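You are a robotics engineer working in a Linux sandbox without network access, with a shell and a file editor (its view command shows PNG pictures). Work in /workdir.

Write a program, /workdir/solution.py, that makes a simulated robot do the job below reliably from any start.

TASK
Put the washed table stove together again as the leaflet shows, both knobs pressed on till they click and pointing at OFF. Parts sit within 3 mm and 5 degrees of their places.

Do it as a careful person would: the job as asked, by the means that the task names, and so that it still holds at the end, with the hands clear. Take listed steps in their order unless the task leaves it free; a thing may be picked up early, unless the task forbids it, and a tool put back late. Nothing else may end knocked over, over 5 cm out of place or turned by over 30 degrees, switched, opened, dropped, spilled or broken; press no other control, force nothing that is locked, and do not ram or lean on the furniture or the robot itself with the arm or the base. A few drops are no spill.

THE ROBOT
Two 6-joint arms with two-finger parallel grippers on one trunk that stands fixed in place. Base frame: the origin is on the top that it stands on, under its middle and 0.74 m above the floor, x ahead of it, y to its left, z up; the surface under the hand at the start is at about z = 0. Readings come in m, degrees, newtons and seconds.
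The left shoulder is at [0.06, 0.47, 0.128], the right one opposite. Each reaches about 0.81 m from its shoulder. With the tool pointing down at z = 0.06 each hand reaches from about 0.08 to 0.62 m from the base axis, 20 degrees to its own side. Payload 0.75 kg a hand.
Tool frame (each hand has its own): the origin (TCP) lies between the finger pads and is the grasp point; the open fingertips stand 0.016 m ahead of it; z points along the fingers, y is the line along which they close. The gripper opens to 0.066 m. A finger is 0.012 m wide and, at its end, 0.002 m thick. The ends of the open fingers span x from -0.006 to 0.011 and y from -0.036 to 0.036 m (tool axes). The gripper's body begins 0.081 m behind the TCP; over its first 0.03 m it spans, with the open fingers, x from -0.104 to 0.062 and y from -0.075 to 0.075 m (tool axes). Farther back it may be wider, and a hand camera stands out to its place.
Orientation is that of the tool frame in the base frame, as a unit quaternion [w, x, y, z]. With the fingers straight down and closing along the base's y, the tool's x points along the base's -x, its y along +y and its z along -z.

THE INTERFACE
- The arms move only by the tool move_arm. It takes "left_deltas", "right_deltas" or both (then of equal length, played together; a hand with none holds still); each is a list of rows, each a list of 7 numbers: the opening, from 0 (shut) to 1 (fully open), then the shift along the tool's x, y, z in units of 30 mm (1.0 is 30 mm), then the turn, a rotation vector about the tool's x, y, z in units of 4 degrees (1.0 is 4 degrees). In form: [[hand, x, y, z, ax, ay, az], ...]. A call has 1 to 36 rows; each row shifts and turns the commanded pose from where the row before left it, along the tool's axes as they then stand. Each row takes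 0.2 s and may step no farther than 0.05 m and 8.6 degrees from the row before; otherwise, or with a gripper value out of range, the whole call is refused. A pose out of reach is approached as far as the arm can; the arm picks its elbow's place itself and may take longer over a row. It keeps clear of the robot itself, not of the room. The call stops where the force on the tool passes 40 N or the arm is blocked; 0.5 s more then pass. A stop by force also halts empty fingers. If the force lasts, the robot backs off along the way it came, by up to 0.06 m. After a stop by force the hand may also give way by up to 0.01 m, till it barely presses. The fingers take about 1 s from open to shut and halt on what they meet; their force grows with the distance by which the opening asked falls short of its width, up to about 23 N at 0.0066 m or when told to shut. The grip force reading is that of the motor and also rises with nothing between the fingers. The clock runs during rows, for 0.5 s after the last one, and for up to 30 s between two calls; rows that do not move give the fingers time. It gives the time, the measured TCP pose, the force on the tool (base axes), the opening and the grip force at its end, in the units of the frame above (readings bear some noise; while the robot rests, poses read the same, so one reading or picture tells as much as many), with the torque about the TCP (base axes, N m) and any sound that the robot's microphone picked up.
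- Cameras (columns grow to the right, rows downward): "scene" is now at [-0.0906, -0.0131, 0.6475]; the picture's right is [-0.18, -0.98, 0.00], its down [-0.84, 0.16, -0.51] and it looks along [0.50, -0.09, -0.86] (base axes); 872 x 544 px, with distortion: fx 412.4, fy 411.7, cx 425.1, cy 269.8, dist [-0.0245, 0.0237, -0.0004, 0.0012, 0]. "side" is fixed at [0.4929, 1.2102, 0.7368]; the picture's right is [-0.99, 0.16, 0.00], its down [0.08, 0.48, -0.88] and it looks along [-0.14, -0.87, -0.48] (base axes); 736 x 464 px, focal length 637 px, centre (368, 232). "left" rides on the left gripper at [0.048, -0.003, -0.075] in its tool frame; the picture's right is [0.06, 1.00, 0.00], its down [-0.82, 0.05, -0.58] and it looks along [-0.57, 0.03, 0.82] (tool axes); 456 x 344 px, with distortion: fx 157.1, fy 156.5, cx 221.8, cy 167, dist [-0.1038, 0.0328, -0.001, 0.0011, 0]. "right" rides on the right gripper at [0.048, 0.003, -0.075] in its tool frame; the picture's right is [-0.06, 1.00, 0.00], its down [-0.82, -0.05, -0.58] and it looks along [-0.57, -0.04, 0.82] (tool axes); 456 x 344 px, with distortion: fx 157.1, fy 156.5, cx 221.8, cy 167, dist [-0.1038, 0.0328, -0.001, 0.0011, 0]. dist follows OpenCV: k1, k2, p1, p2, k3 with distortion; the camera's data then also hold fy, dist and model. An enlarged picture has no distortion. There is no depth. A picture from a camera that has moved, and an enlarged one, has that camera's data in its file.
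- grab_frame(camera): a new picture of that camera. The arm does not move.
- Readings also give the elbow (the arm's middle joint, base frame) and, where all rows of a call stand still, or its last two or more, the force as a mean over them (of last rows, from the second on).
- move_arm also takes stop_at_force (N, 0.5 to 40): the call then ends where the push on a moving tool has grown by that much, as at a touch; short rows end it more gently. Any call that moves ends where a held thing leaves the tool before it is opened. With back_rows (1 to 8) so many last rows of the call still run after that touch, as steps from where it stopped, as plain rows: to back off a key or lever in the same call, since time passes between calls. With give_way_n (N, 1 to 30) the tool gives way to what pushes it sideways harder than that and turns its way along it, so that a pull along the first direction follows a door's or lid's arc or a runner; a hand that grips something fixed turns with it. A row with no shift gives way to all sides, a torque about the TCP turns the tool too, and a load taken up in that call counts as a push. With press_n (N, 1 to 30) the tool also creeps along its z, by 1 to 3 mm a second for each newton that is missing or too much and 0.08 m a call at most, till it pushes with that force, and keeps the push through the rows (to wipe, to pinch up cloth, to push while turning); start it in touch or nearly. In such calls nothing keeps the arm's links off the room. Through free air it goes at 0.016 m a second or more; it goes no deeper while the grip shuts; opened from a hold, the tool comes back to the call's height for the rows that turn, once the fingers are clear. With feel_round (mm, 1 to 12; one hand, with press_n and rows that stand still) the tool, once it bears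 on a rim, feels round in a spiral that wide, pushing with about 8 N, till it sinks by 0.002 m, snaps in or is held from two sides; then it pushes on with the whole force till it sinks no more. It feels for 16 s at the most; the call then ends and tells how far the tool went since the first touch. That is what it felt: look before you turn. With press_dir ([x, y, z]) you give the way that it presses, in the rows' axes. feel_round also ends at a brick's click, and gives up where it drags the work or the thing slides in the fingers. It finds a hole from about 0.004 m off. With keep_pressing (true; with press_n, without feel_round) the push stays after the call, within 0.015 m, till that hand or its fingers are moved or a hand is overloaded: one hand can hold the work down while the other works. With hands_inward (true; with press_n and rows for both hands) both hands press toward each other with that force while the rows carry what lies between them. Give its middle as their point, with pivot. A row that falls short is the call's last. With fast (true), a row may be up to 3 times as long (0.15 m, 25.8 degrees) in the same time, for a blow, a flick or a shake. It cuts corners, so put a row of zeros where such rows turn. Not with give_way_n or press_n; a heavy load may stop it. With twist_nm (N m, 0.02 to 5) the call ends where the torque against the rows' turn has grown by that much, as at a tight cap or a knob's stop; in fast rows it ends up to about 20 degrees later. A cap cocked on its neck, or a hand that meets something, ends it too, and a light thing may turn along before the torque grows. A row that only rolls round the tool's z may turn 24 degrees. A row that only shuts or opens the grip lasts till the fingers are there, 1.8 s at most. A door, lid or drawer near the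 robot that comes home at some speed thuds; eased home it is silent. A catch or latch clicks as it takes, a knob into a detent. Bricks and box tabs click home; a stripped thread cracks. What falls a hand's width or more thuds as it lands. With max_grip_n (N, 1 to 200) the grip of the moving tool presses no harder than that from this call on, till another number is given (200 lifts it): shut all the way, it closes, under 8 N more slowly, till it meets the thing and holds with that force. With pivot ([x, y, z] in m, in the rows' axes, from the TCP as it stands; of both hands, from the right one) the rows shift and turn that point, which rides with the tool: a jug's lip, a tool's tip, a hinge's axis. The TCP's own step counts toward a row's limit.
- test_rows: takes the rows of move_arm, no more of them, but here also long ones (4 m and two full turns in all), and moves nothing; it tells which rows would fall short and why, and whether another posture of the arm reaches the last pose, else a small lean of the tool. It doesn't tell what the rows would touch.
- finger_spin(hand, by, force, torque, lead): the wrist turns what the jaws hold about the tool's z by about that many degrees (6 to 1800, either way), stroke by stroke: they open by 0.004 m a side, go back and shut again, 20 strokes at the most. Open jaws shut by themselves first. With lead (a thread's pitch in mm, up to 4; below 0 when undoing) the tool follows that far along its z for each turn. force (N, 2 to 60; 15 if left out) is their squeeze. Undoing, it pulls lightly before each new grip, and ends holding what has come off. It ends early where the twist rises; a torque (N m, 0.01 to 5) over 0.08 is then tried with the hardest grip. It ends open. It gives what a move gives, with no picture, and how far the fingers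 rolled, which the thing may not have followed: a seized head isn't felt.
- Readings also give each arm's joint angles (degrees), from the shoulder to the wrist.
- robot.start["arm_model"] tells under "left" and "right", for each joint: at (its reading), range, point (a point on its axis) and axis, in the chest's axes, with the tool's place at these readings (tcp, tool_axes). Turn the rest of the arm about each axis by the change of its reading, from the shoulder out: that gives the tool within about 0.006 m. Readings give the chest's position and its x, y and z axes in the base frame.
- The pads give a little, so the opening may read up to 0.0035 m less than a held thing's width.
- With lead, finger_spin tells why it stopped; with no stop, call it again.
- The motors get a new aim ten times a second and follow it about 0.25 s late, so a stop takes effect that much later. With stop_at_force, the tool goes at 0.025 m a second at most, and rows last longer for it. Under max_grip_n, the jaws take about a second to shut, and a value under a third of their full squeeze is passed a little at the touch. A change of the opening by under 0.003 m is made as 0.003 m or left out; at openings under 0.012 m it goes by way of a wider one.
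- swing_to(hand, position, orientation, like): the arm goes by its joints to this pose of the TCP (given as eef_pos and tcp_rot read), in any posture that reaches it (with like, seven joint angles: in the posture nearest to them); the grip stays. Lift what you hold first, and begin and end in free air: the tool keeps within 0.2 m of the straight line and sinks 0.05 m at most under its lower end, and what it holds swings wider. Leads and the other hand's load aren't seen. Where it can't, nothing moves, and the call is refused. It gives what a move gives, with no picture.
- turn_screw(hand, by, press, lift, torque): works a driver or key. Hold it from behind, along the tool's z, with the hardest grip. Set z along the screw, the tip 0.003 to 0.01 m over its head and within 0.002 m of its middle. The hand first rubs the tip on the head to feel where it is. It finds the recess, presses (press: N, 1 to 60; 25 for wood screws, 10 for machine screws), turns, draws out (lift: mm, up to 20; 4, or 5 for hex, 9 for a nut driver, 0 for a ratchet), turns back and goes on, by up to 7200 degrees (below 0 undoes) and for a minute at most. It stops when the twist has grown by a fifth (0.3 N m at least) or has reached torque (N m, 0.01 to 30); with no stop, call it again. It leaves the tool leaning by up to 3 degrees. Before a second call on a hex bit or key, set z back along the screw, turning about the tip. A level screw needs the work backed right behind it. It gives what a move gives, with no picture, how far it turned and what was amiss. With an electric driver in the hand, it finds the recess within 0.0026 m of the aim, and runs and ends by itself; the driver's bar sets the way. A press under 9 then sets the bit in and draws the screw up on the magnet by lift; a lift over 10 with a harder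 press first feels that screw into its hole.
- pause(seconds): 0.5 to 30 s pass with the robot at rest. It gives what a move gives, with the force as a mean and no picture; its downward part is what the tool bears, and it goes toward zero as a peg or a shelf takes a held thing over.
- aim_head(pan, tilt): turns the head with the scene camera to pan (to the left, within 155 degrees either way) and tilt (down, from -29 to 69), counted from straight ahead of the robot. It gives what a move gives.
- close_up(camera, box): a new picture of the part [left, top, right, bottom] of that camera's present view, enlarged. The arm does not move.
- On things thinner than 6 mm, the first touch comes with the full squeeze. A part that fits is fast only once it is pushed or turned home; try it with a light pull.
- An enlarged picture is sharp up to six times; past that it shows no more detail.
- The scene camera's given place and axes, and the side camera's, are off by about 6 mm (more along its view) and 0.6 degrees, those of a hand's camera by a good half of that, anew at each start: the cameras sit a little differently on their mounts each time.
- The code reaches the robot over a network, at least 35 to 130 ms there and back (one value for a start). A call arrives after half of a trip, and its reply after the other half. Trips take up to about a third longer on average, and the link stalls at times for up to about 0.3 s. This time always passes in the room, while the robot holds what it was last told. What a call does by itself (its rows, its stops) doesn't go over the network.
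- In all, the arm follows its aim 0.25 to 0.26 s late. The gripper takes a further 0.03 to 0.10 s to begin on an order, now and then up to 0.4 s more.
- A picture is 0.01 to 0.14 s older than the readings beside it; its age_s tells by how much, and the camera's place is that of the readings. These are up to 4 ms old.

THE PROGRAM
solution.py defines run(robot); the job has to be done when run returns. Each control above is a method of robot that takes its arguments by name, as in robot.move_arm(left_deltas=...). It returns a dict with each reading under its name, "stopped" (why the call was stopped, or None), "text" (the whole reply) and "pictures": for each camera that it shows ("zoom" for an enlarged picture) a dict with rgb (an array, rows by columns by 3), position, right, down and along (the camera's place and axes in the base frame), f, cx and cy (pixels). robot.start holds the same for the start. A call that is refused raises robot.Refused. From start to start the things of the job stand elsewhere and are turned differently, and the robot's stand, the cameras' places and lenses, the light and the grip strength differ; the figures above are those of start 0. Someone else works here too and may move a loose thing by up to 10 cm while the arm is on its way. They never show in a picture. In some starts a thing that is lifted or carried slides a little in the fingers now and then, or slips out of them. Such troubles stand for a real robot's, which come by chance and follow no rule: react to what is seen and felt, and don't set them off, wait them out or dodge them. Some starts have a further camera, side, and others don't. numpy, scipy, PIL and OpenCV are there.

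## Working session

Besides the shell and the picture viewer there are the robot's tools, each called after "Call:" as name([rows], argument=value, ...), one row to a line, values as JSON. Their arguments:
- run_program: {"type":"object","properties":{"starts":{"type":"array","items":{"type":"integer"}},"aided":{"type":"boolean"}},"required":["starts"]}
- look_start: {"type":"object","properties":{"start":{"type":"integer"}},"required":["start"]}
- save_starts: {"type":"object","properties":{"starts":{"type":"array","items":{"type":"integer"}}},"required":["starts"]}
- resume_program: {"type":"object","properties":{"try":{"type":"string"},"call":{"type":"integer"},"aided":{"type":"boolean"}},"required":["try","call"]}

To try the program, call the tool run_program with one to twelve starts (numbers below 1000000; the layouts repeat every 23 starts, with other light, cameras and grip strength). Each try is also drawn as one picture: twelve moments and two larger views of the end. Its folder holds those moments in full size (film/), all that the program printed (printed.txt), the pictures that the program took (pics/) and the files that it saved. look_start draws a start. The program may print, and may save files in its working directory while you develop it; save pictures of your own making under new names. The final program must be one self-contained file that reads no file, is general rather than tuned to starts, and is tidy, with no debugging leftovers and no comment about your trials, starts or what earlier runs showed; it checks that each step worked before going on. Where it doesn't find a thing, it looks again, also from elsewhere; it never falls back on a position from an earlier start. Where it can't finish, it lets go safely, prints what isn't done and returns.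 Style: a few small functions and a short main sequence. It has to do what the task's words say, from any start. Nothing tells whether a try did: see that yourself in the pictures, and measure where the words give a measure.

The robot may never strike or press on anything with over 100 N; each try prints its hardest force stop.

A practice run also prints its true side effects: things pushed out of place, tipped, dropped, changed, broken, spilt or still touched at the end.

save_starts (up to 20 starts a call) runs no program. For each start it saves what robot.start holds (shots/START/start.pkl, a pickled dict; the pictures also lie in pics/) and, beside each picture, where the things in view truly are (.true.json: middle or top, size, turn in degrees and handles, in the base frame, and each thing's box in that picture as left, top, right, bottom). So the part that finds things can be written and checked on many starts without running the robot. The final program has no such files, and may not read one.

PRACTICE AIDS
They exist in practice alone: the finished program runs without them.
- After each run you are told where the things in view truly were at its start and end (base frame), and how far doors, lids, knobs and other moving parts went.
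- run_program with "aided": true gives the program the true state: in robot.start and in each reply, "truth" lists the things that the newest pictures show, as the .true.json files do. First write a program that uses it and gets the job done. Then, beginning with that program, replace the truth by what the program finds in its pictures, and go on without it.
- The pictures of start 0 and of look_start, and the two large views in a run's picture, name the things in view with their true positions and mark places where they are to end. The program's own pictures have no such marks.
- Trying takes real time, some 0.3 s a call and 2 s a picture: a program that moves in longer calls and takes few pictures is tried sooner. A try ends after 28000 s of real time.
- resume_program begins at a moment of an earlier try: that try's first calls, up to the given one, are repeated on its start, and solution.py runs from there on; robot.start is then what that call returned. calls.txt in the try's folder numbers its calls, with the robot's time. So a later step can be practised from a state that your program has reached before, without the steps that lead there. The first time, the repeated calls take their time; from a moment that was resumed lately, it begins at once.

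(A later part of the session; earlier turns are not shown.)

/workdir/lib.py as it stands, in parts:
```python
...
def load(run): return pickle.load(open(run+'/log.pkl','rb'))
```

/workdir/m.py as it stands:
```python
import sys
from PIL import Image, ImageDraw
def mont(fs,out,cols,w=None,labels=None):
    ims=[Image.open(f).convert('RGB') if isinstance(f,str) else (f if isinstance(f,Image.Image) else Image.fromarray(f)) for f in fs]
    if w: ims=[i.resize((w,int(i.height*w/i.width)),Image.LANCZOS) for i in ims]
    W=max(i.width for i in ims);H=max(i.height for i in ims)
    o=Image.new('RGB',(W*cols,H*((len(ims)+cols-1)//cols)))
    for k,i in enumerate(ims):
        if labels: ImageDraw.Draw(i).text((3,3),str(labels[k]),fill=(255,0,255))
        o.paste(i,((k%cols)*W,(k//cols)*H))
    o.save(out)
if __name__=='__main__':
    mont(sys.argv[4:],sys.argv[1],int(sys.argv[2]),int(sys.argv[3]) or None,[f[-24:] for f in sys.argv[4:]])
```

```bash
cd /workdir; ls; cat build.sh; cat src/10_geometry.py src/20_shapes.py src/25_things.py
```

```text
V.pkl
V2.pkl
__pycache__
a1.py
a2.py
a3.py
a4.py
a5.py
a6.py
a7.py
a8.py
build.sh
kin.py
lib.py
m.py
pics
rec.py
runs
shots
solution.py
src
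start0
t1.py
v
vis0.py
#!/bin/bash
# build.sh [test main]  -> solution.py
cd /workdir; cat src/[0-9]*.py "$@" > solution.py; python3 -m py_compile solution.py
"""Put the washed table stove together in the order of its leaflet.

The head camera finds the stove and the parts by their outlines. Each hand learns its true pose
from the stove's sockets, then measures every part before the grasp, in the fingers and on its seat.
Lengths are in metres, angles in degrees; poses are 4 x 4 matrices.
"""
import itertools
from dataclasses import dataclass

import cv2
import numpy as np
from numpy.linalg import inv, norm
from scipy.optimize import least_squares
from scipy.spatial.transform import Rotation

MM = 0.001
UP = np.array([0.0, 0.0, 1.0])


class Trouble(Exception):
    """A step did not work out; it may be tried again."""


# ---------------------------------------------------------------- poses

def shift(x=0.0, y=0.0, z=0.0):
    pose = np.eye(4)
    pose[:3, 3] = x, y, z
    return pose


def turn(axis, angle):
    i, j = {"x": (1, 2), "y": (2, 0), "z": (0, 1)}[axis]
    c, s = np.cos(np.radians(angle)), np.sin(np.radians(angle))
    pose = np.eye(4)
    pose[i, i], pose[i, j], pose[j, i], pose[j, j] = c, -s, s, c
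    return pose


def twist(vector):
    """The pose(s) of six numbers: a shift in millimetres and a rotation vector in degrees."""
    vector = np.asarray(vector, float)
    pose = np.zeros(vector.shape[:-1] + (4, 4))
    pose[..., :3, :3] = Rotation.from_rotvec(vector[..., 3:], degrees=True).as_matrix()
    pose[..., :3, 3], pose[..., 3, 3] = vector[..., :3] * MM, 1
    return pose


def untwist(pose):
    angles = Rotation.from_matrix(pose[..., :3, :3]).as_rotvec(degrees=True)
    return np.concatenate([pose[..., :3, 3] / MM, angles], -1)


def carry(pose, points):
    return points @ np.swapaxes(pose[..., :3, :3], -1, -2) + pose[..., None, :3, 3]


def unit(vectors):
    return vectors / (norm(vectors, axis=-1, keepdims=True) + 1e-12)


def heading(pose):
    return np.degrees(np.arctan2(pose[1, 0], pose[0, 0]))


def tilt(pose):
    return np.degrees(np.arccos(np.clip(pose[2, 2], -1, 1)))


def level(pose, z):
    return shift(pose[0, 3], pose[1, 3], z) @ turn("z", heading(pose))


def wrap(angle, period=360):
    return (angle + period / 2) % period - period / 2


def grid(*axes):
    return np.stack(np.meshgrid(*axes, indexing="ij"), -1).reshape(-1, len(axes))


# ---------------------------------------------------------------- shapes

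DARK, ANY, BRIGHT = 1, 0, -1


def edge_rows(points, along, face_a, face_b, radius, tone):
    """Samples of an edge between two faces that is rounded by radius, one row each."""
    vectors = np.broadcast_arrays(points, along, face_a, face_b)
    return np.column_stack([*vectors, np.tile([radius, tone], (len(points), 1))])


def straight_edges(centre, half, radius, tone, axes):
    rows, eye = [], np.eye(3)
    for k, a, b in itertools.product(axes, (-1, 1), (-1, 1)):
        count = int(np.ceil(2 * half[k] / (3 * MM)))
        steps = (np.arange(count) + 0.5) / max(count, 1) * 2 - 1
        face_a, face_b = a * eye[k - 1], b * eye[k - 2]
        points = centre + (face_a + face_b) * (half - radius) + np.outer(steps, eye[k] * half)
        rows.append(edge_rows(points, eye[k], face_a, face_b, radius, tone))
    return np.vstack(rows)


def block(centre, size, tone=ANY, radius=0.0):
    """A box with rounded edges (in millimetres): its edges and its distance function."""
    centre, half, radius = np.multiply(centre, MM), np.multiply(size, MM / 2), radius * MM

    def distance(points):
        out = np.abs(points - centre) - half + radius
        return norm(np.maximum(out, 0), axis=-1) + np.minimum(out.max(-1), 0) - radius

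    return straight_edges(centre, half, radius, tone, [k for k in range(3) if size[k] > 2]), distance


def lathe(section, at=(0, 0, 0), tone=ANY, radius=0.0):
    """A turned body with a convex section of (r, z) corners, anticlockwise, in millimetres."""
    section, at, radius = np.multiply(section, MM), np.multiply(at, MM), radius * MM
    sides = np.roll(section, -1, 0) - section
    normals = unit(sides[:, ::-1] * [1, -1])
    rows = []
    for corner, side, a, b in zip(section, sides, np.roll(normals, 1, 0), normals):
        if corner[0] > 0:
            core = corner - radius * (a + b) / (1 + a @ b)
            angles = np.linspace(0, 2 * np.pi, int(20 + corner[0] / MM * 1.2), endpoint=False)
            out = np.column_stack([np.cos(angles), np.sin(angles), 0 * angles])
            rows.append(edge_rows(at + out * core[0] + UP * core[1], np.cross(UP, out),
                                  out * a[0] + UP * a[1], out * b[0] + UP * b[1], radius, tone))
        if b[0] > 0.999 and side[1] > 5 * MM:
            half = np.array([corner[0], corner[0], side[1] / 2 - radius])
            rows.append(straight_edges(at + UP * (corner[1] + side[1] / 2), half, corner[0], tone, [2]))
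    walls = (section[:, 0] > 0) | (sides[:, 0] != 0)
    normals, limits = normals[walls], (normals * section).sum(1)[walls]

    def distance(points):
        local = points - at
        flat = np.stack([np.hypot(local[..., 0], local[..., 1]), local[..., 2]], -1)
        return (flat @ normals.T - limits).max(-1) + 0.3 * radius

    return np.vstack(rows), distance


def tube(inner, outer, low, high, at=(0, 0, 0), tone=ANY, radius=0.0):
    return lathe([(inner, low), (outer, low), (outer, high), (inner, high)], at, tone, radius)


class Shape:
    """A rigid thing made of pieces; its origin is the middle of its foot."""

    def __init__(self, *pieces):
        self.edges = np.vstack([edges for edges, _ in pieces])
        self.solids = [distance for _, distance in pieces]
        self.reach = (norm(self.edges[:, :2], axis=1) + self.edges[:, 12]).max()
        self.height = self.edges[:, 2].max()

    def distance(self, points):
        return np.min([solid(points) for solid in self.solids], axis=0)

    def hides(self, points, eye):
        """Which of the points it hides from the eye."""
        steps = np.r_[0.7, 1.5:12:1.5, 12:60:3, 60:150:5] * MM
        rays = points[:, None] + steps[:, None] * unit(eye - points)[:, None]
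        near = (norm(rays[..., :2], axis=-1) < self.reach) & (rays[..., 2] < self.height + 3 * MM)
        inside = np.zeros(near.shape, bool)
        inside[near] = self.distance(rays[near]) < -0.25 * MM
        return inside.any(1)

    def outline(self, eye):
        """The edges seen from the eye: points, directions along and out of them, and tones."""
        core, along, a, b, radius, tone = np.split(self.edges, [3, 6, 9, 12, 13], axis=1)
        sight = eye - core
        front_a, front_b = (a * sight).sum(1) > 0, (b * sight).sum(1) > 0
        out = unit(np.cross(along, sight))
        out *= np.where((out * (a + b)).sum(1, keepdims=True) > 0, 1, -1)
        crease = front_a & front_b & (radius[:, 0] == 0) & (tone[:, 0] == ANY)
        seen = np.flatnonzero((front_a != front_b) | crease)
        points = core + out * radius
        seen = seen[~self.hides(points[seen], eye)]
        return points[seen], along[seen], out[seen], tone[seen, 0]


TOP = 60
BURNERS = [(-93, 43, TOP), (93, 43, TOP)]
SPINDLES = [(-93, -87, TOP), (93, -87, TOP)]
LEGS = list(itertools.product((-66, 66), repeat=2))


def stove_shape():
    pieces = []
    for (x, y, z), stub, spindle in zip(BURNERS, (21, 15), SPINDLES):
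        pieces += [tube(4.8, 9, 0, 4, (x + dx, y + dy, z), DARK) for dx, dy in LEGS]
        pieces += [tube(0, 24.7, 0, 4, (x, y, z), DARK), tube(0, stub, 4, 17.8, (x, y, z), DARK, 3),
                   tube(0, stub - 4, 17.8, 18, (x, y, z), DARK),
                   tube(0, 9.8, 0, 7, spindle, DARK), tube(0, 3, 7, 20, spindle, ANY, 1.5)]
    return Shape(*pieces)


STOVE = stove_shape()
```

```bash
cd /workdir; cat src/30_view.py src/40_arm.py; cat rec.py t1.py lib.py
```

```text
# ---------------------------------------------------------------- pictures

def camera_pose(picture):
    pose = shift(*picture["position"])
    axes = np.column_stack([picture["right"], picture["down"], picture["along"]])
    pose[:3, :3] = Rotation.from_matrix(axes).as_matrix()
    return pose


def zoom_box(lens, points):
    """The part of a camera's whole picture that holds the points (given in its own axes)."""
    height, width = lens["rgb"].shape[:2]
    flat = np.clip(points[:, :2] / np.maximum(points[:, 2:], 0.02), -1.6, 1.6)
    r2 = (flat ** 2).sum(1, keepdims=True)
    k1, k2 = lens.get("dist", (0, 0))[:2]
    pixels = flat * (1 + k1 * r2 + k2 * r2 ** 2) * lens["f"] + [lens["cx"], lens["cy"]]
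    size = np.array([width, height]) * np.clip((np.ptp(pixels, axis=0) / [width, height]).max(), 0.18, 0.9)
    corner = np.clip((pixels.min(0) + pixels.max(0) - size) / 2, 0, [width, height] - size)
    return [int(v) for v in (*corner, *(corner + size))]


class View:
    """An enlarged (so undistorted) picture, its camera's pose, and the things that block it."""

    def __init__(self, picture, pose, screens=()):
        self.pose, self.screens = pose, list(screens)
        self.focal, self.centre = picture["f"], np.array([picture["cx"], picture["cy"]])
        self.size = np.array(picture["rgb"].shape[1::-1])
        self.colour = cv2.GaussianBlur(picture["rgb"].astype(np.float32), (0, 0), 0.8)
        self.shade = np.log(self.colour + 30)
        self.maps = {}

    def pixels(self, pose, points):
        local = carry(inv(self.pose) @ pose, points)
        return local[..., :2] / np.maximum(local[..., 2:], 0.01) * self.focal + self.centre

    def shows(self, pixels, margin=3):
        return ((pixels > margin) & (pixels < self.size - 1 - margin)).all(-1)

    def scale(self, pose):
        """Pixels to a millimetre at that place."""
        return self.focal * MM / norm(pose[:3, 3] - self.pose[:3, 3])

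    @staticmethod
    def sample(image, pixels):
        return cv2.remap(image, pixels.astype(np.float32), None, cv2.INTER_LINEAR)

    def normals(self, pose, points, along, out):
        """Pixels of edge points, and the unit vectors across the edges that point outward."""
        pixels = self.pixels(pose, points)
        across = unit(self.pixels(pose, points + along * 0.1 * MM) - pixels)[..., ::-1] * [1, -1]
        outward = self.pixels(pose, points + out * 0.1 * MM) - pixels
        return pixels, across * np.sign((across * outward).sum(-1, keepdims=True))

    def outline(self, shape, pose):
        """The shape's edges that lie open to this view."""
        eye = self.pose[None, :3, 3]
        edges = shape.outline(carry(inv(pose), eye)[0])
        seen = self.shows(self.pixels(pose, edges[0]))
        for screen, place in self.screens:
            seen[seen] = ~screen.hides(carry(inv(place) @ pose, edges[0][seen]), carry(inv(place), eye)[0])
        return [column[seen] for column in edges]

    def edge_map(self, blur):
        """Edge directions with and without their sign, evened out in strength and spread by blur."""
        blur = 2 ** (round(2 * np.log2(max(blur, 1))) / 2)
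        if blur not in self.maps:
            shade = cv2.GaussianBlur(self.shade, (0, 0), 0.5 + blur / 5)
            gx, gy = (cv2.Sobel(shade, -1, *order) * (1 + blur / 5) / 8 for order in ((1, 0), (0, 1)))
            power = (gx * gx + gy * gy).mean(2) + 0.03 ** 2
            layers = [gx.mean(2) / np.sqrt(power), gy.mean(2) / np.sqrt(power),
                      (gx * gx - gy * gy).mean(2) / power, (2 * gx * gy).mean(2) / power]
            self.maps[blur] = cv2.GaussianBlur(np.dstack(layers), (0, 0), blur)
        return self.maps[blur]

    def scores(self, edges, pose, guesses, blur):
        """How well the edges of a thing near pose match the picture at each guessed pose."""
        points, along, out, tone = (column[::len(edges[0]) // 150 + 1] for column in edges)
        nx, ny = self.normals(pose, points, along, out)[1].T
        weights = np.column_stack([nx * tone, ny * tone, (nx * nx - ny * ny) * (tone == ANY),
                                   2 * nx * ny * (tone == ANY)])
        found = self.sample(self.edge_map(blur), self.pixels(guesses, points))
        return np.einsum("hnk,nk->h", found, weights) / len(points)

    def nearest_edges(self, pixels, across, tone, window):
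        """For each expected edge: how far across the picture shows it, and whether it does."""
        steps = np.arange(-window - 1.5, window + 1.6, 0.5)
        strip = self.sample(self.shade, pixels[:, None] + steps[:, None] * across[:, None])
        change = strip[:, 4:] - strip[:, :-4]
        strength = np.where(tone[:, None] == ANY, norm(change, axis=2) / 3 ** 0.5, change.mean(2) * tone[:, None])
        steps, before, at, after = steps[3:-3], strength[:, :-2], strength[:, 1:-1], strength[:, 2:]
        peaks = (at >= before) & (at > after) & (at > 0.04)
        best = (peaks * np.sqrt(np.abs(at)) * np.exp(-0.5 * (steps / window) ** 2)).argmax(1)
        before, at, after, found = (v[np.arange(len(best)), best] for v in (before, at, after, peaks))
        return steps[best] + 0.25 * (before - after) / np.minimum(before - 2 * at + after, -1e-6), found


@dataclass
class Match:
    pose: np.ndarray
    share: float
    count: int


def hunt(view, shape, pose, spread):
    """A coarse search round pose; spread is its doubt in the shape's own axes (see twist)."""
    edges = view.outline(shape, pose)
    if len(edges[0]) < 12:
        return pose
    random, best, spread = np.random.default_rng(0), np.zeros((1, 6)), np.array(spread, float)
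    doubt = max(*spread[:3], *np.radians(spread[3:]) * shape.reach / MM) * view.scale(pose)
    for stage, count in enumerate((1500, 500, 400, 300, 300)):
        trials = np.vstack([best, best[np.arange(count) % len(best)]
                            + random.normal(size=(count, 6)) * spread * 0.55 ** stage])
        scores = view.scores(edges, pose, pose @ twist(trials), min(doubt / 3, 6) * 0.7 ** stage)
        best = trials[np.argsort(-scores)[:8]]
    return pose @ twist(best[0])


def refine(view, shape, pose, spread, prior=None):
    """Lay the shape's outline onto the picture's edges, staying within spread of the prior pose."""
    prior, spread = pose if prior is None else prior, np.maximum(spread, 1e-3)
    vector, share, count = untwist(inv(prior) @ pose), 0.0, 0
    for step, window in enumerate((5, 4, 3, 2, 2, 2)):
        if step % 3 == 0:
            points, along, out, tone = view.outline(shape, pose)
        if len(points) < 12:
            break
        pixels, across = view.normals(pose, points, along, out)
        gaps, found = view.nearest_edges(pixels, across, tone, window)
        slopes = ((view.pixels(prior @ twist(vector + np.eye(6) * 0.01), points) - pixels) * across).sum(2).T / 0.01
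        change = np.zeros(6)
        for _ in range(4):
            weights = found / (1 + ((gaps - slopes @ change) / (window / 4)) ** 2)
            change = np.linalg.solve(slopes.T * weights @ slopes + np.diag(spread ** -2),
                                     slopes.T @ (weights * gaps) - vector / spread ** 2)
        vector = vector + change
        pose = prior @ twist(vector)
        count = int((found & (np.abs(gaps - slopes @ change) < 1)).sum())
        share = count / len(points)
    return Match(pose, share, count)


def fit(view, shape, pose, spread):
    return refine(view, shape, hunt(view, shape, pose, spread), spread, pose)


# ---------------------------------------------------------------- arms

UPPER_ARM, FOREARM, HAND = (0.06, 0.0, 0.3), 0.3, 0.1997
JOINT_LOW = np.array([-170, -95, 30, -100, 12, -171])
JOINT_HIGH = np.array([170, 66, 168, 100, 121, 171])
SLACK = np.array([0.12, 0.7, 0.5, 0.1, 0.25, 0.2])
OPEN = 0.066


class Arm:
    """One arm: its kinematics as calibrated against the stove, its moves and its camera.

    Joint friction leaves each joint short of its command by SLACK, so the command leads the
    goal by that much the way the joint goes, plus the sag that was last measured.
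    """

    def __init__(self, robot, side):
        self.robot, self.side = robot, side
        self.shoulder = np.array([0.06, 0.47 if side == "left" else -0.47, 0.128])
        self.lens = robot.start["pictures"][side]
        self.offsets, self.origin, self.sightings = np.zeros(6), np.eye(4), []
        self.sag, self.way, self.opening = np.array([0, -1.0, -0.3, 0, -0.25, 0]), np.zeros(6), OPEN
        self.read(robot.start)
        self.command = self.joints
        self.mount = self.given_mount = inv(self.forward(self.joints)) @ camera_pose(self.lens)

    def links(self, q):
        """The frames of the elbow, the wrist and the tool."""
        elbow = shift(*self.shoulder) @ turn("z", q[0]) @ turn("y", q[1]) @ shift(*UPPER_ARM)
        wrist = elbow @ turn("y", q[2]) @ shift(z=FOREARM) @ turn("z", q[3])
        return elbow, wrist, wrist @ turn("y", q[4]) @ turn("z", q[5]) @ shift(z=HAND)

    def forward(self, q):
        return self.links(q)[2]

    def inverse(self, tool):
        wrist = tool[:3, 3] - HAND * tool[:3, 2] - self.shoulder
        upper, span = norm(UPPER_ARM), norm(wrist)
        bend = np.arccos(np.clip((span ** 2 - upper ** 2 - FOREARM ** 2) / (2 * upper * FOREARM), -1, 1))
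        lift = np.arctan2(FOREARM * np.sin(bend), upper + FOREARM * np.cos(bend))
        crank = np.arctan2(UPPER_ARM[0], UPPER_ARM[2])
        q = np.degrees([np.arctan2(wrist[1], wrist[0]),
                        np.arctan2(norm(wrist[:2]), wrist[2]) - lift - crank, bend + crank])
        m = (turn("z", q[0]) @ turn("y", q[1] + q[2])).T[:3, :3] @ tool[:3, :3]
        return np.r_[q, np.degrees([np.arctan2(m[1, 2], m[0, 2]), np.arccos(np.clip(m[2, 2], -1, 1)),
                                    np.arctan2(m[2, 1], -m[2, 0])])]

    def tool_at(self, q):
        return self.origin @ self.forward(q + self.offsets)

    def joints_for(self, tool):
        return self.inverse(inv(self.origin) @ tool) - self.offsets

    @property
    def tool(self):
        return self.tool_at(self.joints)

    def read(self, reply):
        tool = shift(*reply[self.side + "_eef_pos"])
        tool[:3, :3] = Rotation.from_quat(np.roll(reply[self.side + "_tcp_rot"], -1)).as_matrix()
        self.joints, self.width, self.reply = self.inverse(tool), reply[self.side + "_grip_width"], reply

    def rows(self, commands):
        poses = [self.forward(q) for q in (self.command, *commands)]
        steps = [untwist(inv(a) @ b) / [30, 30, 30, 4, 4, 4] for a, b in zip(poses, poses[1:])]
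        return [[self.opening / OPEN, *map(float, step)] for step in steps]

    def send(self, rows, **options):
        self.read(self.robot.move_arm(**{self.side + "_deltas": rows}, **options))
        return self.reply

    def follow(self, path, free=True):
        """Go along a path of joint angles; after a move through free air the sag is measured anew."""
        commands, last = [], self.joints
        for q in path:
            way = np.where(np.abs(q - last) > 0.04, np.sign(q - last), self.way)
            if not commands and np.any(way != self.way):
                commands.append(last + self.sag + SLACK * way)
            commands.append(q + self.sag + SLACK * way)
            self.way, last = way, q
        commands += [commands[-1]] * 2
        for first in range(0, len(commands), 36):
            batch = commands[first:first + 36]
            stopped = self.send(self.rows(batch))["stopped"]
            self.command = batch[-1]
            if stopped or norm(self.forward(self.command)[:3, 3] - self.forward(self.joints)[:3, 3]) > 0.06:
                self.command = self.joints + self.sag
                raise Trouble(f"the {self.side} arm was held up ({stopped})")
        if free:
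            self.sag = self.command - self.joints - SLACK * self.way

    def sweep(self, start, end, step=0.03):
        """Joint angles evenly spaced from start to end."""
        poses = np.array([self.forward(q) for q in np.linspace(start, end, 9)])
        moves = untwist(inv(poses[:-1]) @ poses[1:])
        count = 8 * max(norm(moves[:, :3], axis=1).max() * MM / step, norm(moves[:, 3:], axis=1).max() / 6.5)
        return list(np.linspace(start, end, int(count) + 2)[1:])

    def line(self, start, goal, step=0.01):
        """Joint angles that take the tool straight from the start pose to the goal."""
        move = untwist(inv(start) @ goal)
        count = int(max(norm(move[:3]) * MM / step, norm(move[3:]) / 4)) + 1
        return [self.joints_for(start @ twist(move * k / count)) for k in range(1, count + 1)]

    def glide(self, goal, step=0.01, free=True):
        self.follow(self.line(self.tool, goal, step), free)

    def settle(self, goal, within=0.4, height=1.5, tries=6):
        """Go to the goal and correct until the tool is within so many millimetres of it."""
        for _ in range(tries):
            self.glide(goal)
            miss = (self.tool - goal)[:3, 3] / MM
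            if norm(miss[:2]) < within and abs(miss[2]) < height and norm(untwist(inv(goal) @ self.tool)[3:]) < 0.6:
                break

    def anchor(self):
        """Make the robot's command a known one again, in free air."""
        self.command, self.way = self.joints + np.clip(self.sag, -1.5, 1.5), np.zeros(6)
        tool = self.forward(self.command)
        quaternion = np.roll(Rotation.from_matrix(tool[:3, :3]).as_quat(), 1)
        self.read(self.robot.swing_to(hand=self.side, position=tool[:3, 3].tolist(), orientation=quaternion.tolist()))

    def grip(self, opening):
        self.opening = float(np.clip(opening, 0, OPEN))
        self.send(self.rows([self.command] * 3))

    def look(self, points):
        """An enlarged picture of the points from the hand's camera."""
        box = zoom_box(self.lens, carry(inv(self.tool @ self.mount), points))
        picture = self.robot.close_up(camera=self.side, box=box)["pictures"]["zoom"]
        self.joints = self.inverse(camera_pose(picture) @ inv(self.given_mount))
        return View(picture, self.tool @ self.mount, [(fingers(self.width), self.tool)])

    def calibrate(self, camera):
        """Take in the camera's true pose and fit the joint offsets, its mount and the arm's base."""
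        self.sightings.append((self.joints, camera))
        doubt = np.r_[[1.5] * 6, 3, 3, 3, 0.3, 0.3, 0.3, 8, 8, 1, 0.1, 0.1, 0.6]

        def misses(x):
            self.offsets, self.mount, self.origin = x[:6], self.given_mount @ twist(x[6:12]), twist(x[12:])
            errors = untwist(np.array([inv(seen) @ self.tool_at(q) @ self.mount for q, seen in self.sightings]))
            return np.r_[(errors / [0.4, 0.4, 0.4, 0.12, 0.12, 0.12]).ravel(), x / doubt]

        misses(least_squares(misses, np.zeros(18), x_scale=doubt, loss="soft_l1", f_scale=2).x)


def fingers(width):
    """The two fingers in the tool's axes, as a stack of boxes each."""
    half = width / MM / 2
    return Shape(*[block((2, side * (half + thick / 2 - 1), z), (wide, thick + 2, 12))
                   for side in (-1, 1) for z, wide, thick in FINGER])


FINGER = [(11, 18, 8), (0, 22, 14), (-12, 26, 20), (-24, 30, 30), (-36, 34, 42), (-48, 38, 46), (-60, 42, 46)]

import pickle, time, traceback
class Rec:
    """dev only: records every call"""
    def __init__(s, robot):
        s._r=robot; s.start=robot.start; s.Refused=robot.Refused; s.log=[('start',{},robot.start)]; s.truth={}
        s.note(robot.start)
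    def note(s, r):
        s.last_truth=r.get('truth',[])
    def __getattr__(s, name):
        def call(**k):
            try: r=getattr(s._r,name)(**k)
            except s.Refused as e:
                s.log.append((name,k,('refused',str(e)))); raise
            s.log.append((name,k,r)); s.note(r); return r
        return call
    def save(s, **extra):
        pickle.dump((s.log,extra),open('log.pkl','wb'))
def truth_pose(t, z=None):
    P=shift(t['centre'][0],t['centre'][1],t['foot_top_z'][0] if z is None else z)@turn('z',t['yaw'])
    return P@shift(y=-.009) if t['name']=='table stove' else P
np.set_printoptions(precision=2,suppress=True,linewidth=170,floatmode='fixed',sign=' ')
def down(x,y,z,yaw,lean=0): return shift(x,y,z)@turn('z',yaw)@turn('y',180-lean)
def run(robot):
    robot=Rec(robot); views=[]
    try: main(robot,views)
    finally: robot.save(views=views)
def main(robot,views):
    truth=robot.start['truth']
    S=truth_pose([t for t in truth if t['name']=='table stove'][0])
    arms=[Arm(robot,s) for s in('left','right')]
    for a in arms:
        a.anchor(); a.follow(a.sweep(a.joints,a.joints_for(down(.3,a.shoulder[1],.3,0))))
    for a in arms:
        sg=np.sign(a.shoulder[1])
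        for k,(r,z,dy,lean) in enumerate([(.42,.2,0,0),(.45,.17,70,0),(.45,.17,-70,0),(.5,.18,0,20),(.5,.15,140,0),(.48,.16,-30,-10)]):
            d=S[:2,3]-a.shoulder[:2];az=np.degrees(np.arctan2(d[1],d[0]));p=a.shoulder[:2]+unit(d)*r
            a.follow(a.sweep(a.joints,a.joints_for(down(*p,z,az+dy*sg,lean))))
            v=a.look(carry(S,STOVE.edges[:,:3]))
            t0=time.time()
            m=fit(v,STOVE,S,[8,8,5,2,2,2.5] if k==0 else [3,3,2,1,1,1])
            cam=S@inv(m.pose)@v.pose
            print(a.side,k,untwist(inv(S)@m.pose),round(m.share,2),m.count,round(time.time()-t0,2),v.focal)
            a.calibrate(cam)
            views.append(dict(name='table stove',pic=robot.log[-1][2]['pictures']['zoom'],pose=cam,q=a.joints,side=a.side,obj=S,tool=a.tool,width=a.width))
        print('off',a.offsets,'mount',untwist(inv(a.given_mount)@a.mount),'origin',untwist(a.origin))
        for t in truth:
            if t['name'] in('table stove','leaflet','thumb nut','lamp lens') or t['centre'][1]*sg<0: continue
            P=truth_pose(t);d=P[:2,3]-a.shoulder[:2];az=np.degrees(np.arctan2(d[1],d[0]))
            if norm(d)>.57: continue
            big=t['size'][0]>.1
            for dy,back,z in((0,-.02,.1),(-60*sg,.04,.1)):
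                G=down(*P[:2,3],z+.02*big,az+dy)@shift(x=back)
                q=a.joints_for(G)
                if (q<JOINT_LOW).any() or (q>JOINT_HIGH).any(): continue
                a.follow(a.sweep(a.joints,a.joints_for(shift(z=.03)@G)))
                es=[]
                for i in range(4):
                    a.glide(G);es.append((a.tool-G)[:3,3]/MM)
                print(t['name'],*es,untwist(inv(G)@a.tool)[3:],'sag',a.sag)
                h=t['size'][0]*.62
                v=a.look(carry(P,grid([-h,h],[-h,h],[0,t['size'][2]])))
                views.append(dict(name=t['name'],pic=robot.log[-1][2]['pictures']['zoom'],pose=v.pose,q=a.joints,side=a.side,obj=P,tool=a.tool,width=a.width))
        a.follow(a.sweep(a.joints,a.joints_for(down(*(S[:2,3]+[0,.05*sg]),.15,-60*sg))))
        for w in(.066,.03,.008):
            a.grip(w);a.grip(w);print(w,a.width)
            v=a.look(carry(a.tool,grid([-.02,.03],[-.045,.045],[-.02,.02])))
            views.append(dict(name='fingers',pic=robot.log[-1][2]['pictures']['zoom'],pose=v.pose,q=a.joints,side=a.side,obj=a.tool,tool=a.tool,width=a.width))
        a.grip(OPEN)
        a.follow(a.sweep(a.joints,a.joints_for(down(.3,a.shoulder[1],.3,0))))
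import glob,sys,pickle
for f in sorted(glob.glob('/workdir/src/[0-9]*.py')): exec(compile(open(f).read(),f,'exec'))
exec(open('/workdir/rec.py').read())
from m import mont
def overlay(view,items,k=1):
    im=np.clip(np.exp(view.shade)-30,0,255).astype(np.uint8) if not hasattr(view,'rgb') else view.rgb
    im=cv2.resize(im,None,fx=k,fy=k,interpolation=cv2.INTER_CUBIC)
    for (shape,pose),col in zip(items,itertools.cycle([(0,255,0),(255,0,0),(0,128,255),(255,0,255)])):
        for u in view.pixels(pose,view.outline(shape,pose)[0]):
            cv2.circle(im,(int(((u[0]+.5)*k-.5)*16),int(((u[1]+.5)*k-.5)*16)),11,col,-1,cv2.LINE_AA,4)
    return im
def load(run): return pickle.load(open(run+'/log.pkl','rb'))
```

```bash
cd /workdir; ls runs runs/003_start0/pics runs/006_start17; cat m.py; python3 - <<'E'
from lib import *
log,ex=load('runs/006_start17')
for i,v in enumerate(ex['views']): print(i,v['name'],v['side'],round(v['pic']['f']),round(v['width'],4))
E
```

```text
runs:
002_start0
003_start0
004_start1
004_start24
005_start17
006_start17

runs/003_start0/pics:
000_left.json
000_left.png
000_right.json
000_right.png
000_scene.json
000_scene.png
000_side.json
000_side.png
001_zoom.json
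001_zoom.png
002_zoom.json
002_zoom.png
003_zoom.json
003_zoom.png
004_zoom.json
004_zoom.png
005_zoom.json
005_zoom.png
006_zoom.json
006_zoom.png
007_zoom.json
007_zoom.png
008_zoom.json
008_zoom.png
009_zoom.json
009_zoom.png
010_zoom.json
010_zoom.png
011_zoom.json
011_zoom.png
012_zoom.json
012_zoom.png
016_zoom.json
016_zoom.png
018_zoom.json
018_zoom.png
020_zoom.json
020_zoom.png
023_zoom.json
023_zoom.png
025_zoom.json
025_zoom.png
027_zoom.json
027_zoom.png
030_zoom.json
030_zoom.png
032_zoom.json
032_zoom.png
034_zoom.json
034_zoom.png
037_zoom.json
037_zoom.png
039_zoom.json
039_zoom.png
042_zoom.json
042_zoom.png
044_zoom.json
044_zoom.png
046_zoom.json
046_zoom.png
049_zoom.json
049_zoom.png

runs/006_start17:
calls.txt
film
film.png
log.pkl
pics
printed.txt
solution.py
import sys
from PIL import Image, ImageDraw
def mont(fs,out,cols,w=None,labels=None):
    ims=[Image.open(f).convert('RGB') if isinstance(f,str) else (f if isinstance(f,Image.Image) else Image.fromarray(f)) for f in fs]
    if w: ims=[i.resize((w,int(i.height*w/i.width)),Image.LANCZOS) for i in ims]
    W=max(i.width for i in ims);H=max(i.height for i in ims)
    o=Image.new('RGB',(W*cols,H*((len(ims)+cols-1)//cols)))
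    for k,i in enumerate(ims):
        if labels: ImageDraw.Draw(i).text((3,3),str(labels[k]),fill=(255,0,255))
        o.paste(i,((k%cols)*W,(k//cols)*H))
    o.save(out)
if __name__=='__main__':
    mont(sys.argv[4:],sys.argv[1],int(sys.argv[2]),int(sys.argv[3]) or None,[f[-24:] for f in sys.argv[4:]])
0 table stove left 326 0.066
1 table stove left 227 0.066
2 table stove left 162 0.066
3 table stove left 182 0.066
4 table stove left 162 0.066
5 table stove left 200 0.066
6 drip dish left 210 0.066
7 drip dish left 366 0.066
8 large burner crown left 441 0.066
9 large burner crown left 728 0.066
10 large flame cap left 412 0.066
11 large flame cap left 636 0.066
12 pan stand left 182 0.066
13 pan stand left 299 0.066
14 knob bezel left 536 0.066
15 knob bezel left 855 0.066
16 stove knob left 680 0.066
17 stove knob left 848 0.066
18 fingers left 240 0.066
19 fingers left 240 0.03
20 fingers left 240 0.008
21 table stove right 225 0.066
22 table stove right 208 0.066
23 table stove right 179 0.066
24 table stove right 162 0.066
25 table stove right 162 0.066
26 table stove right 162 0.066
27 drip dish right 249 0.066
28 drip dish right 452 0.066
29 small burner crown right 634 0.066
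```

View /workdir/start0/pics/000_scene.png

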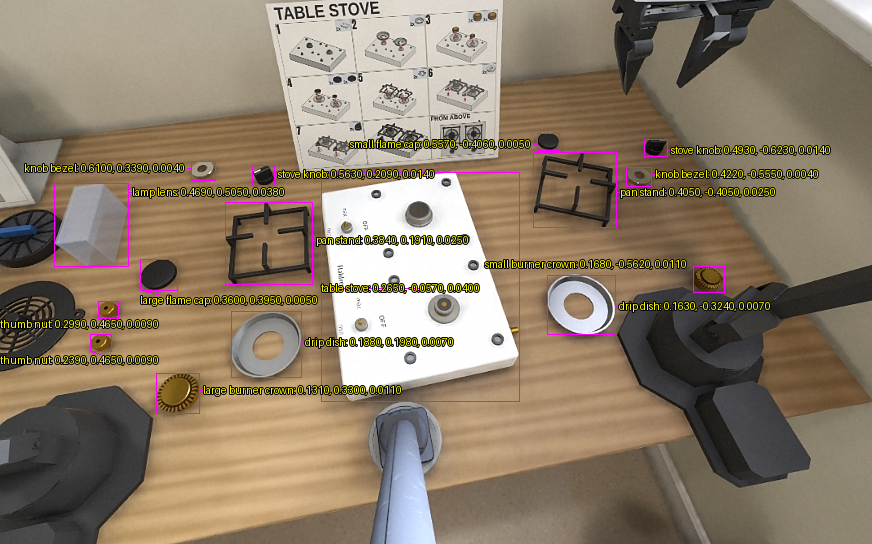

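```bash
cd /workdir; python3 - <<'E'
from lib import *
log,ex=load('runs/006_start17')
V=ex['views']
idx=[6,7,8,9,10,11,12,13,14,15,16,17]
mont([V[i]['pic']['rgb'] for i in idx],'v/a.png',4,labels=idx)
idx=[18,19,20,27,28,29]
mont([V[i]['pic']['rgb'] for i in idx],'v/b.png',3,w=600,labels=idx)
E
```

```text
(no output)
```

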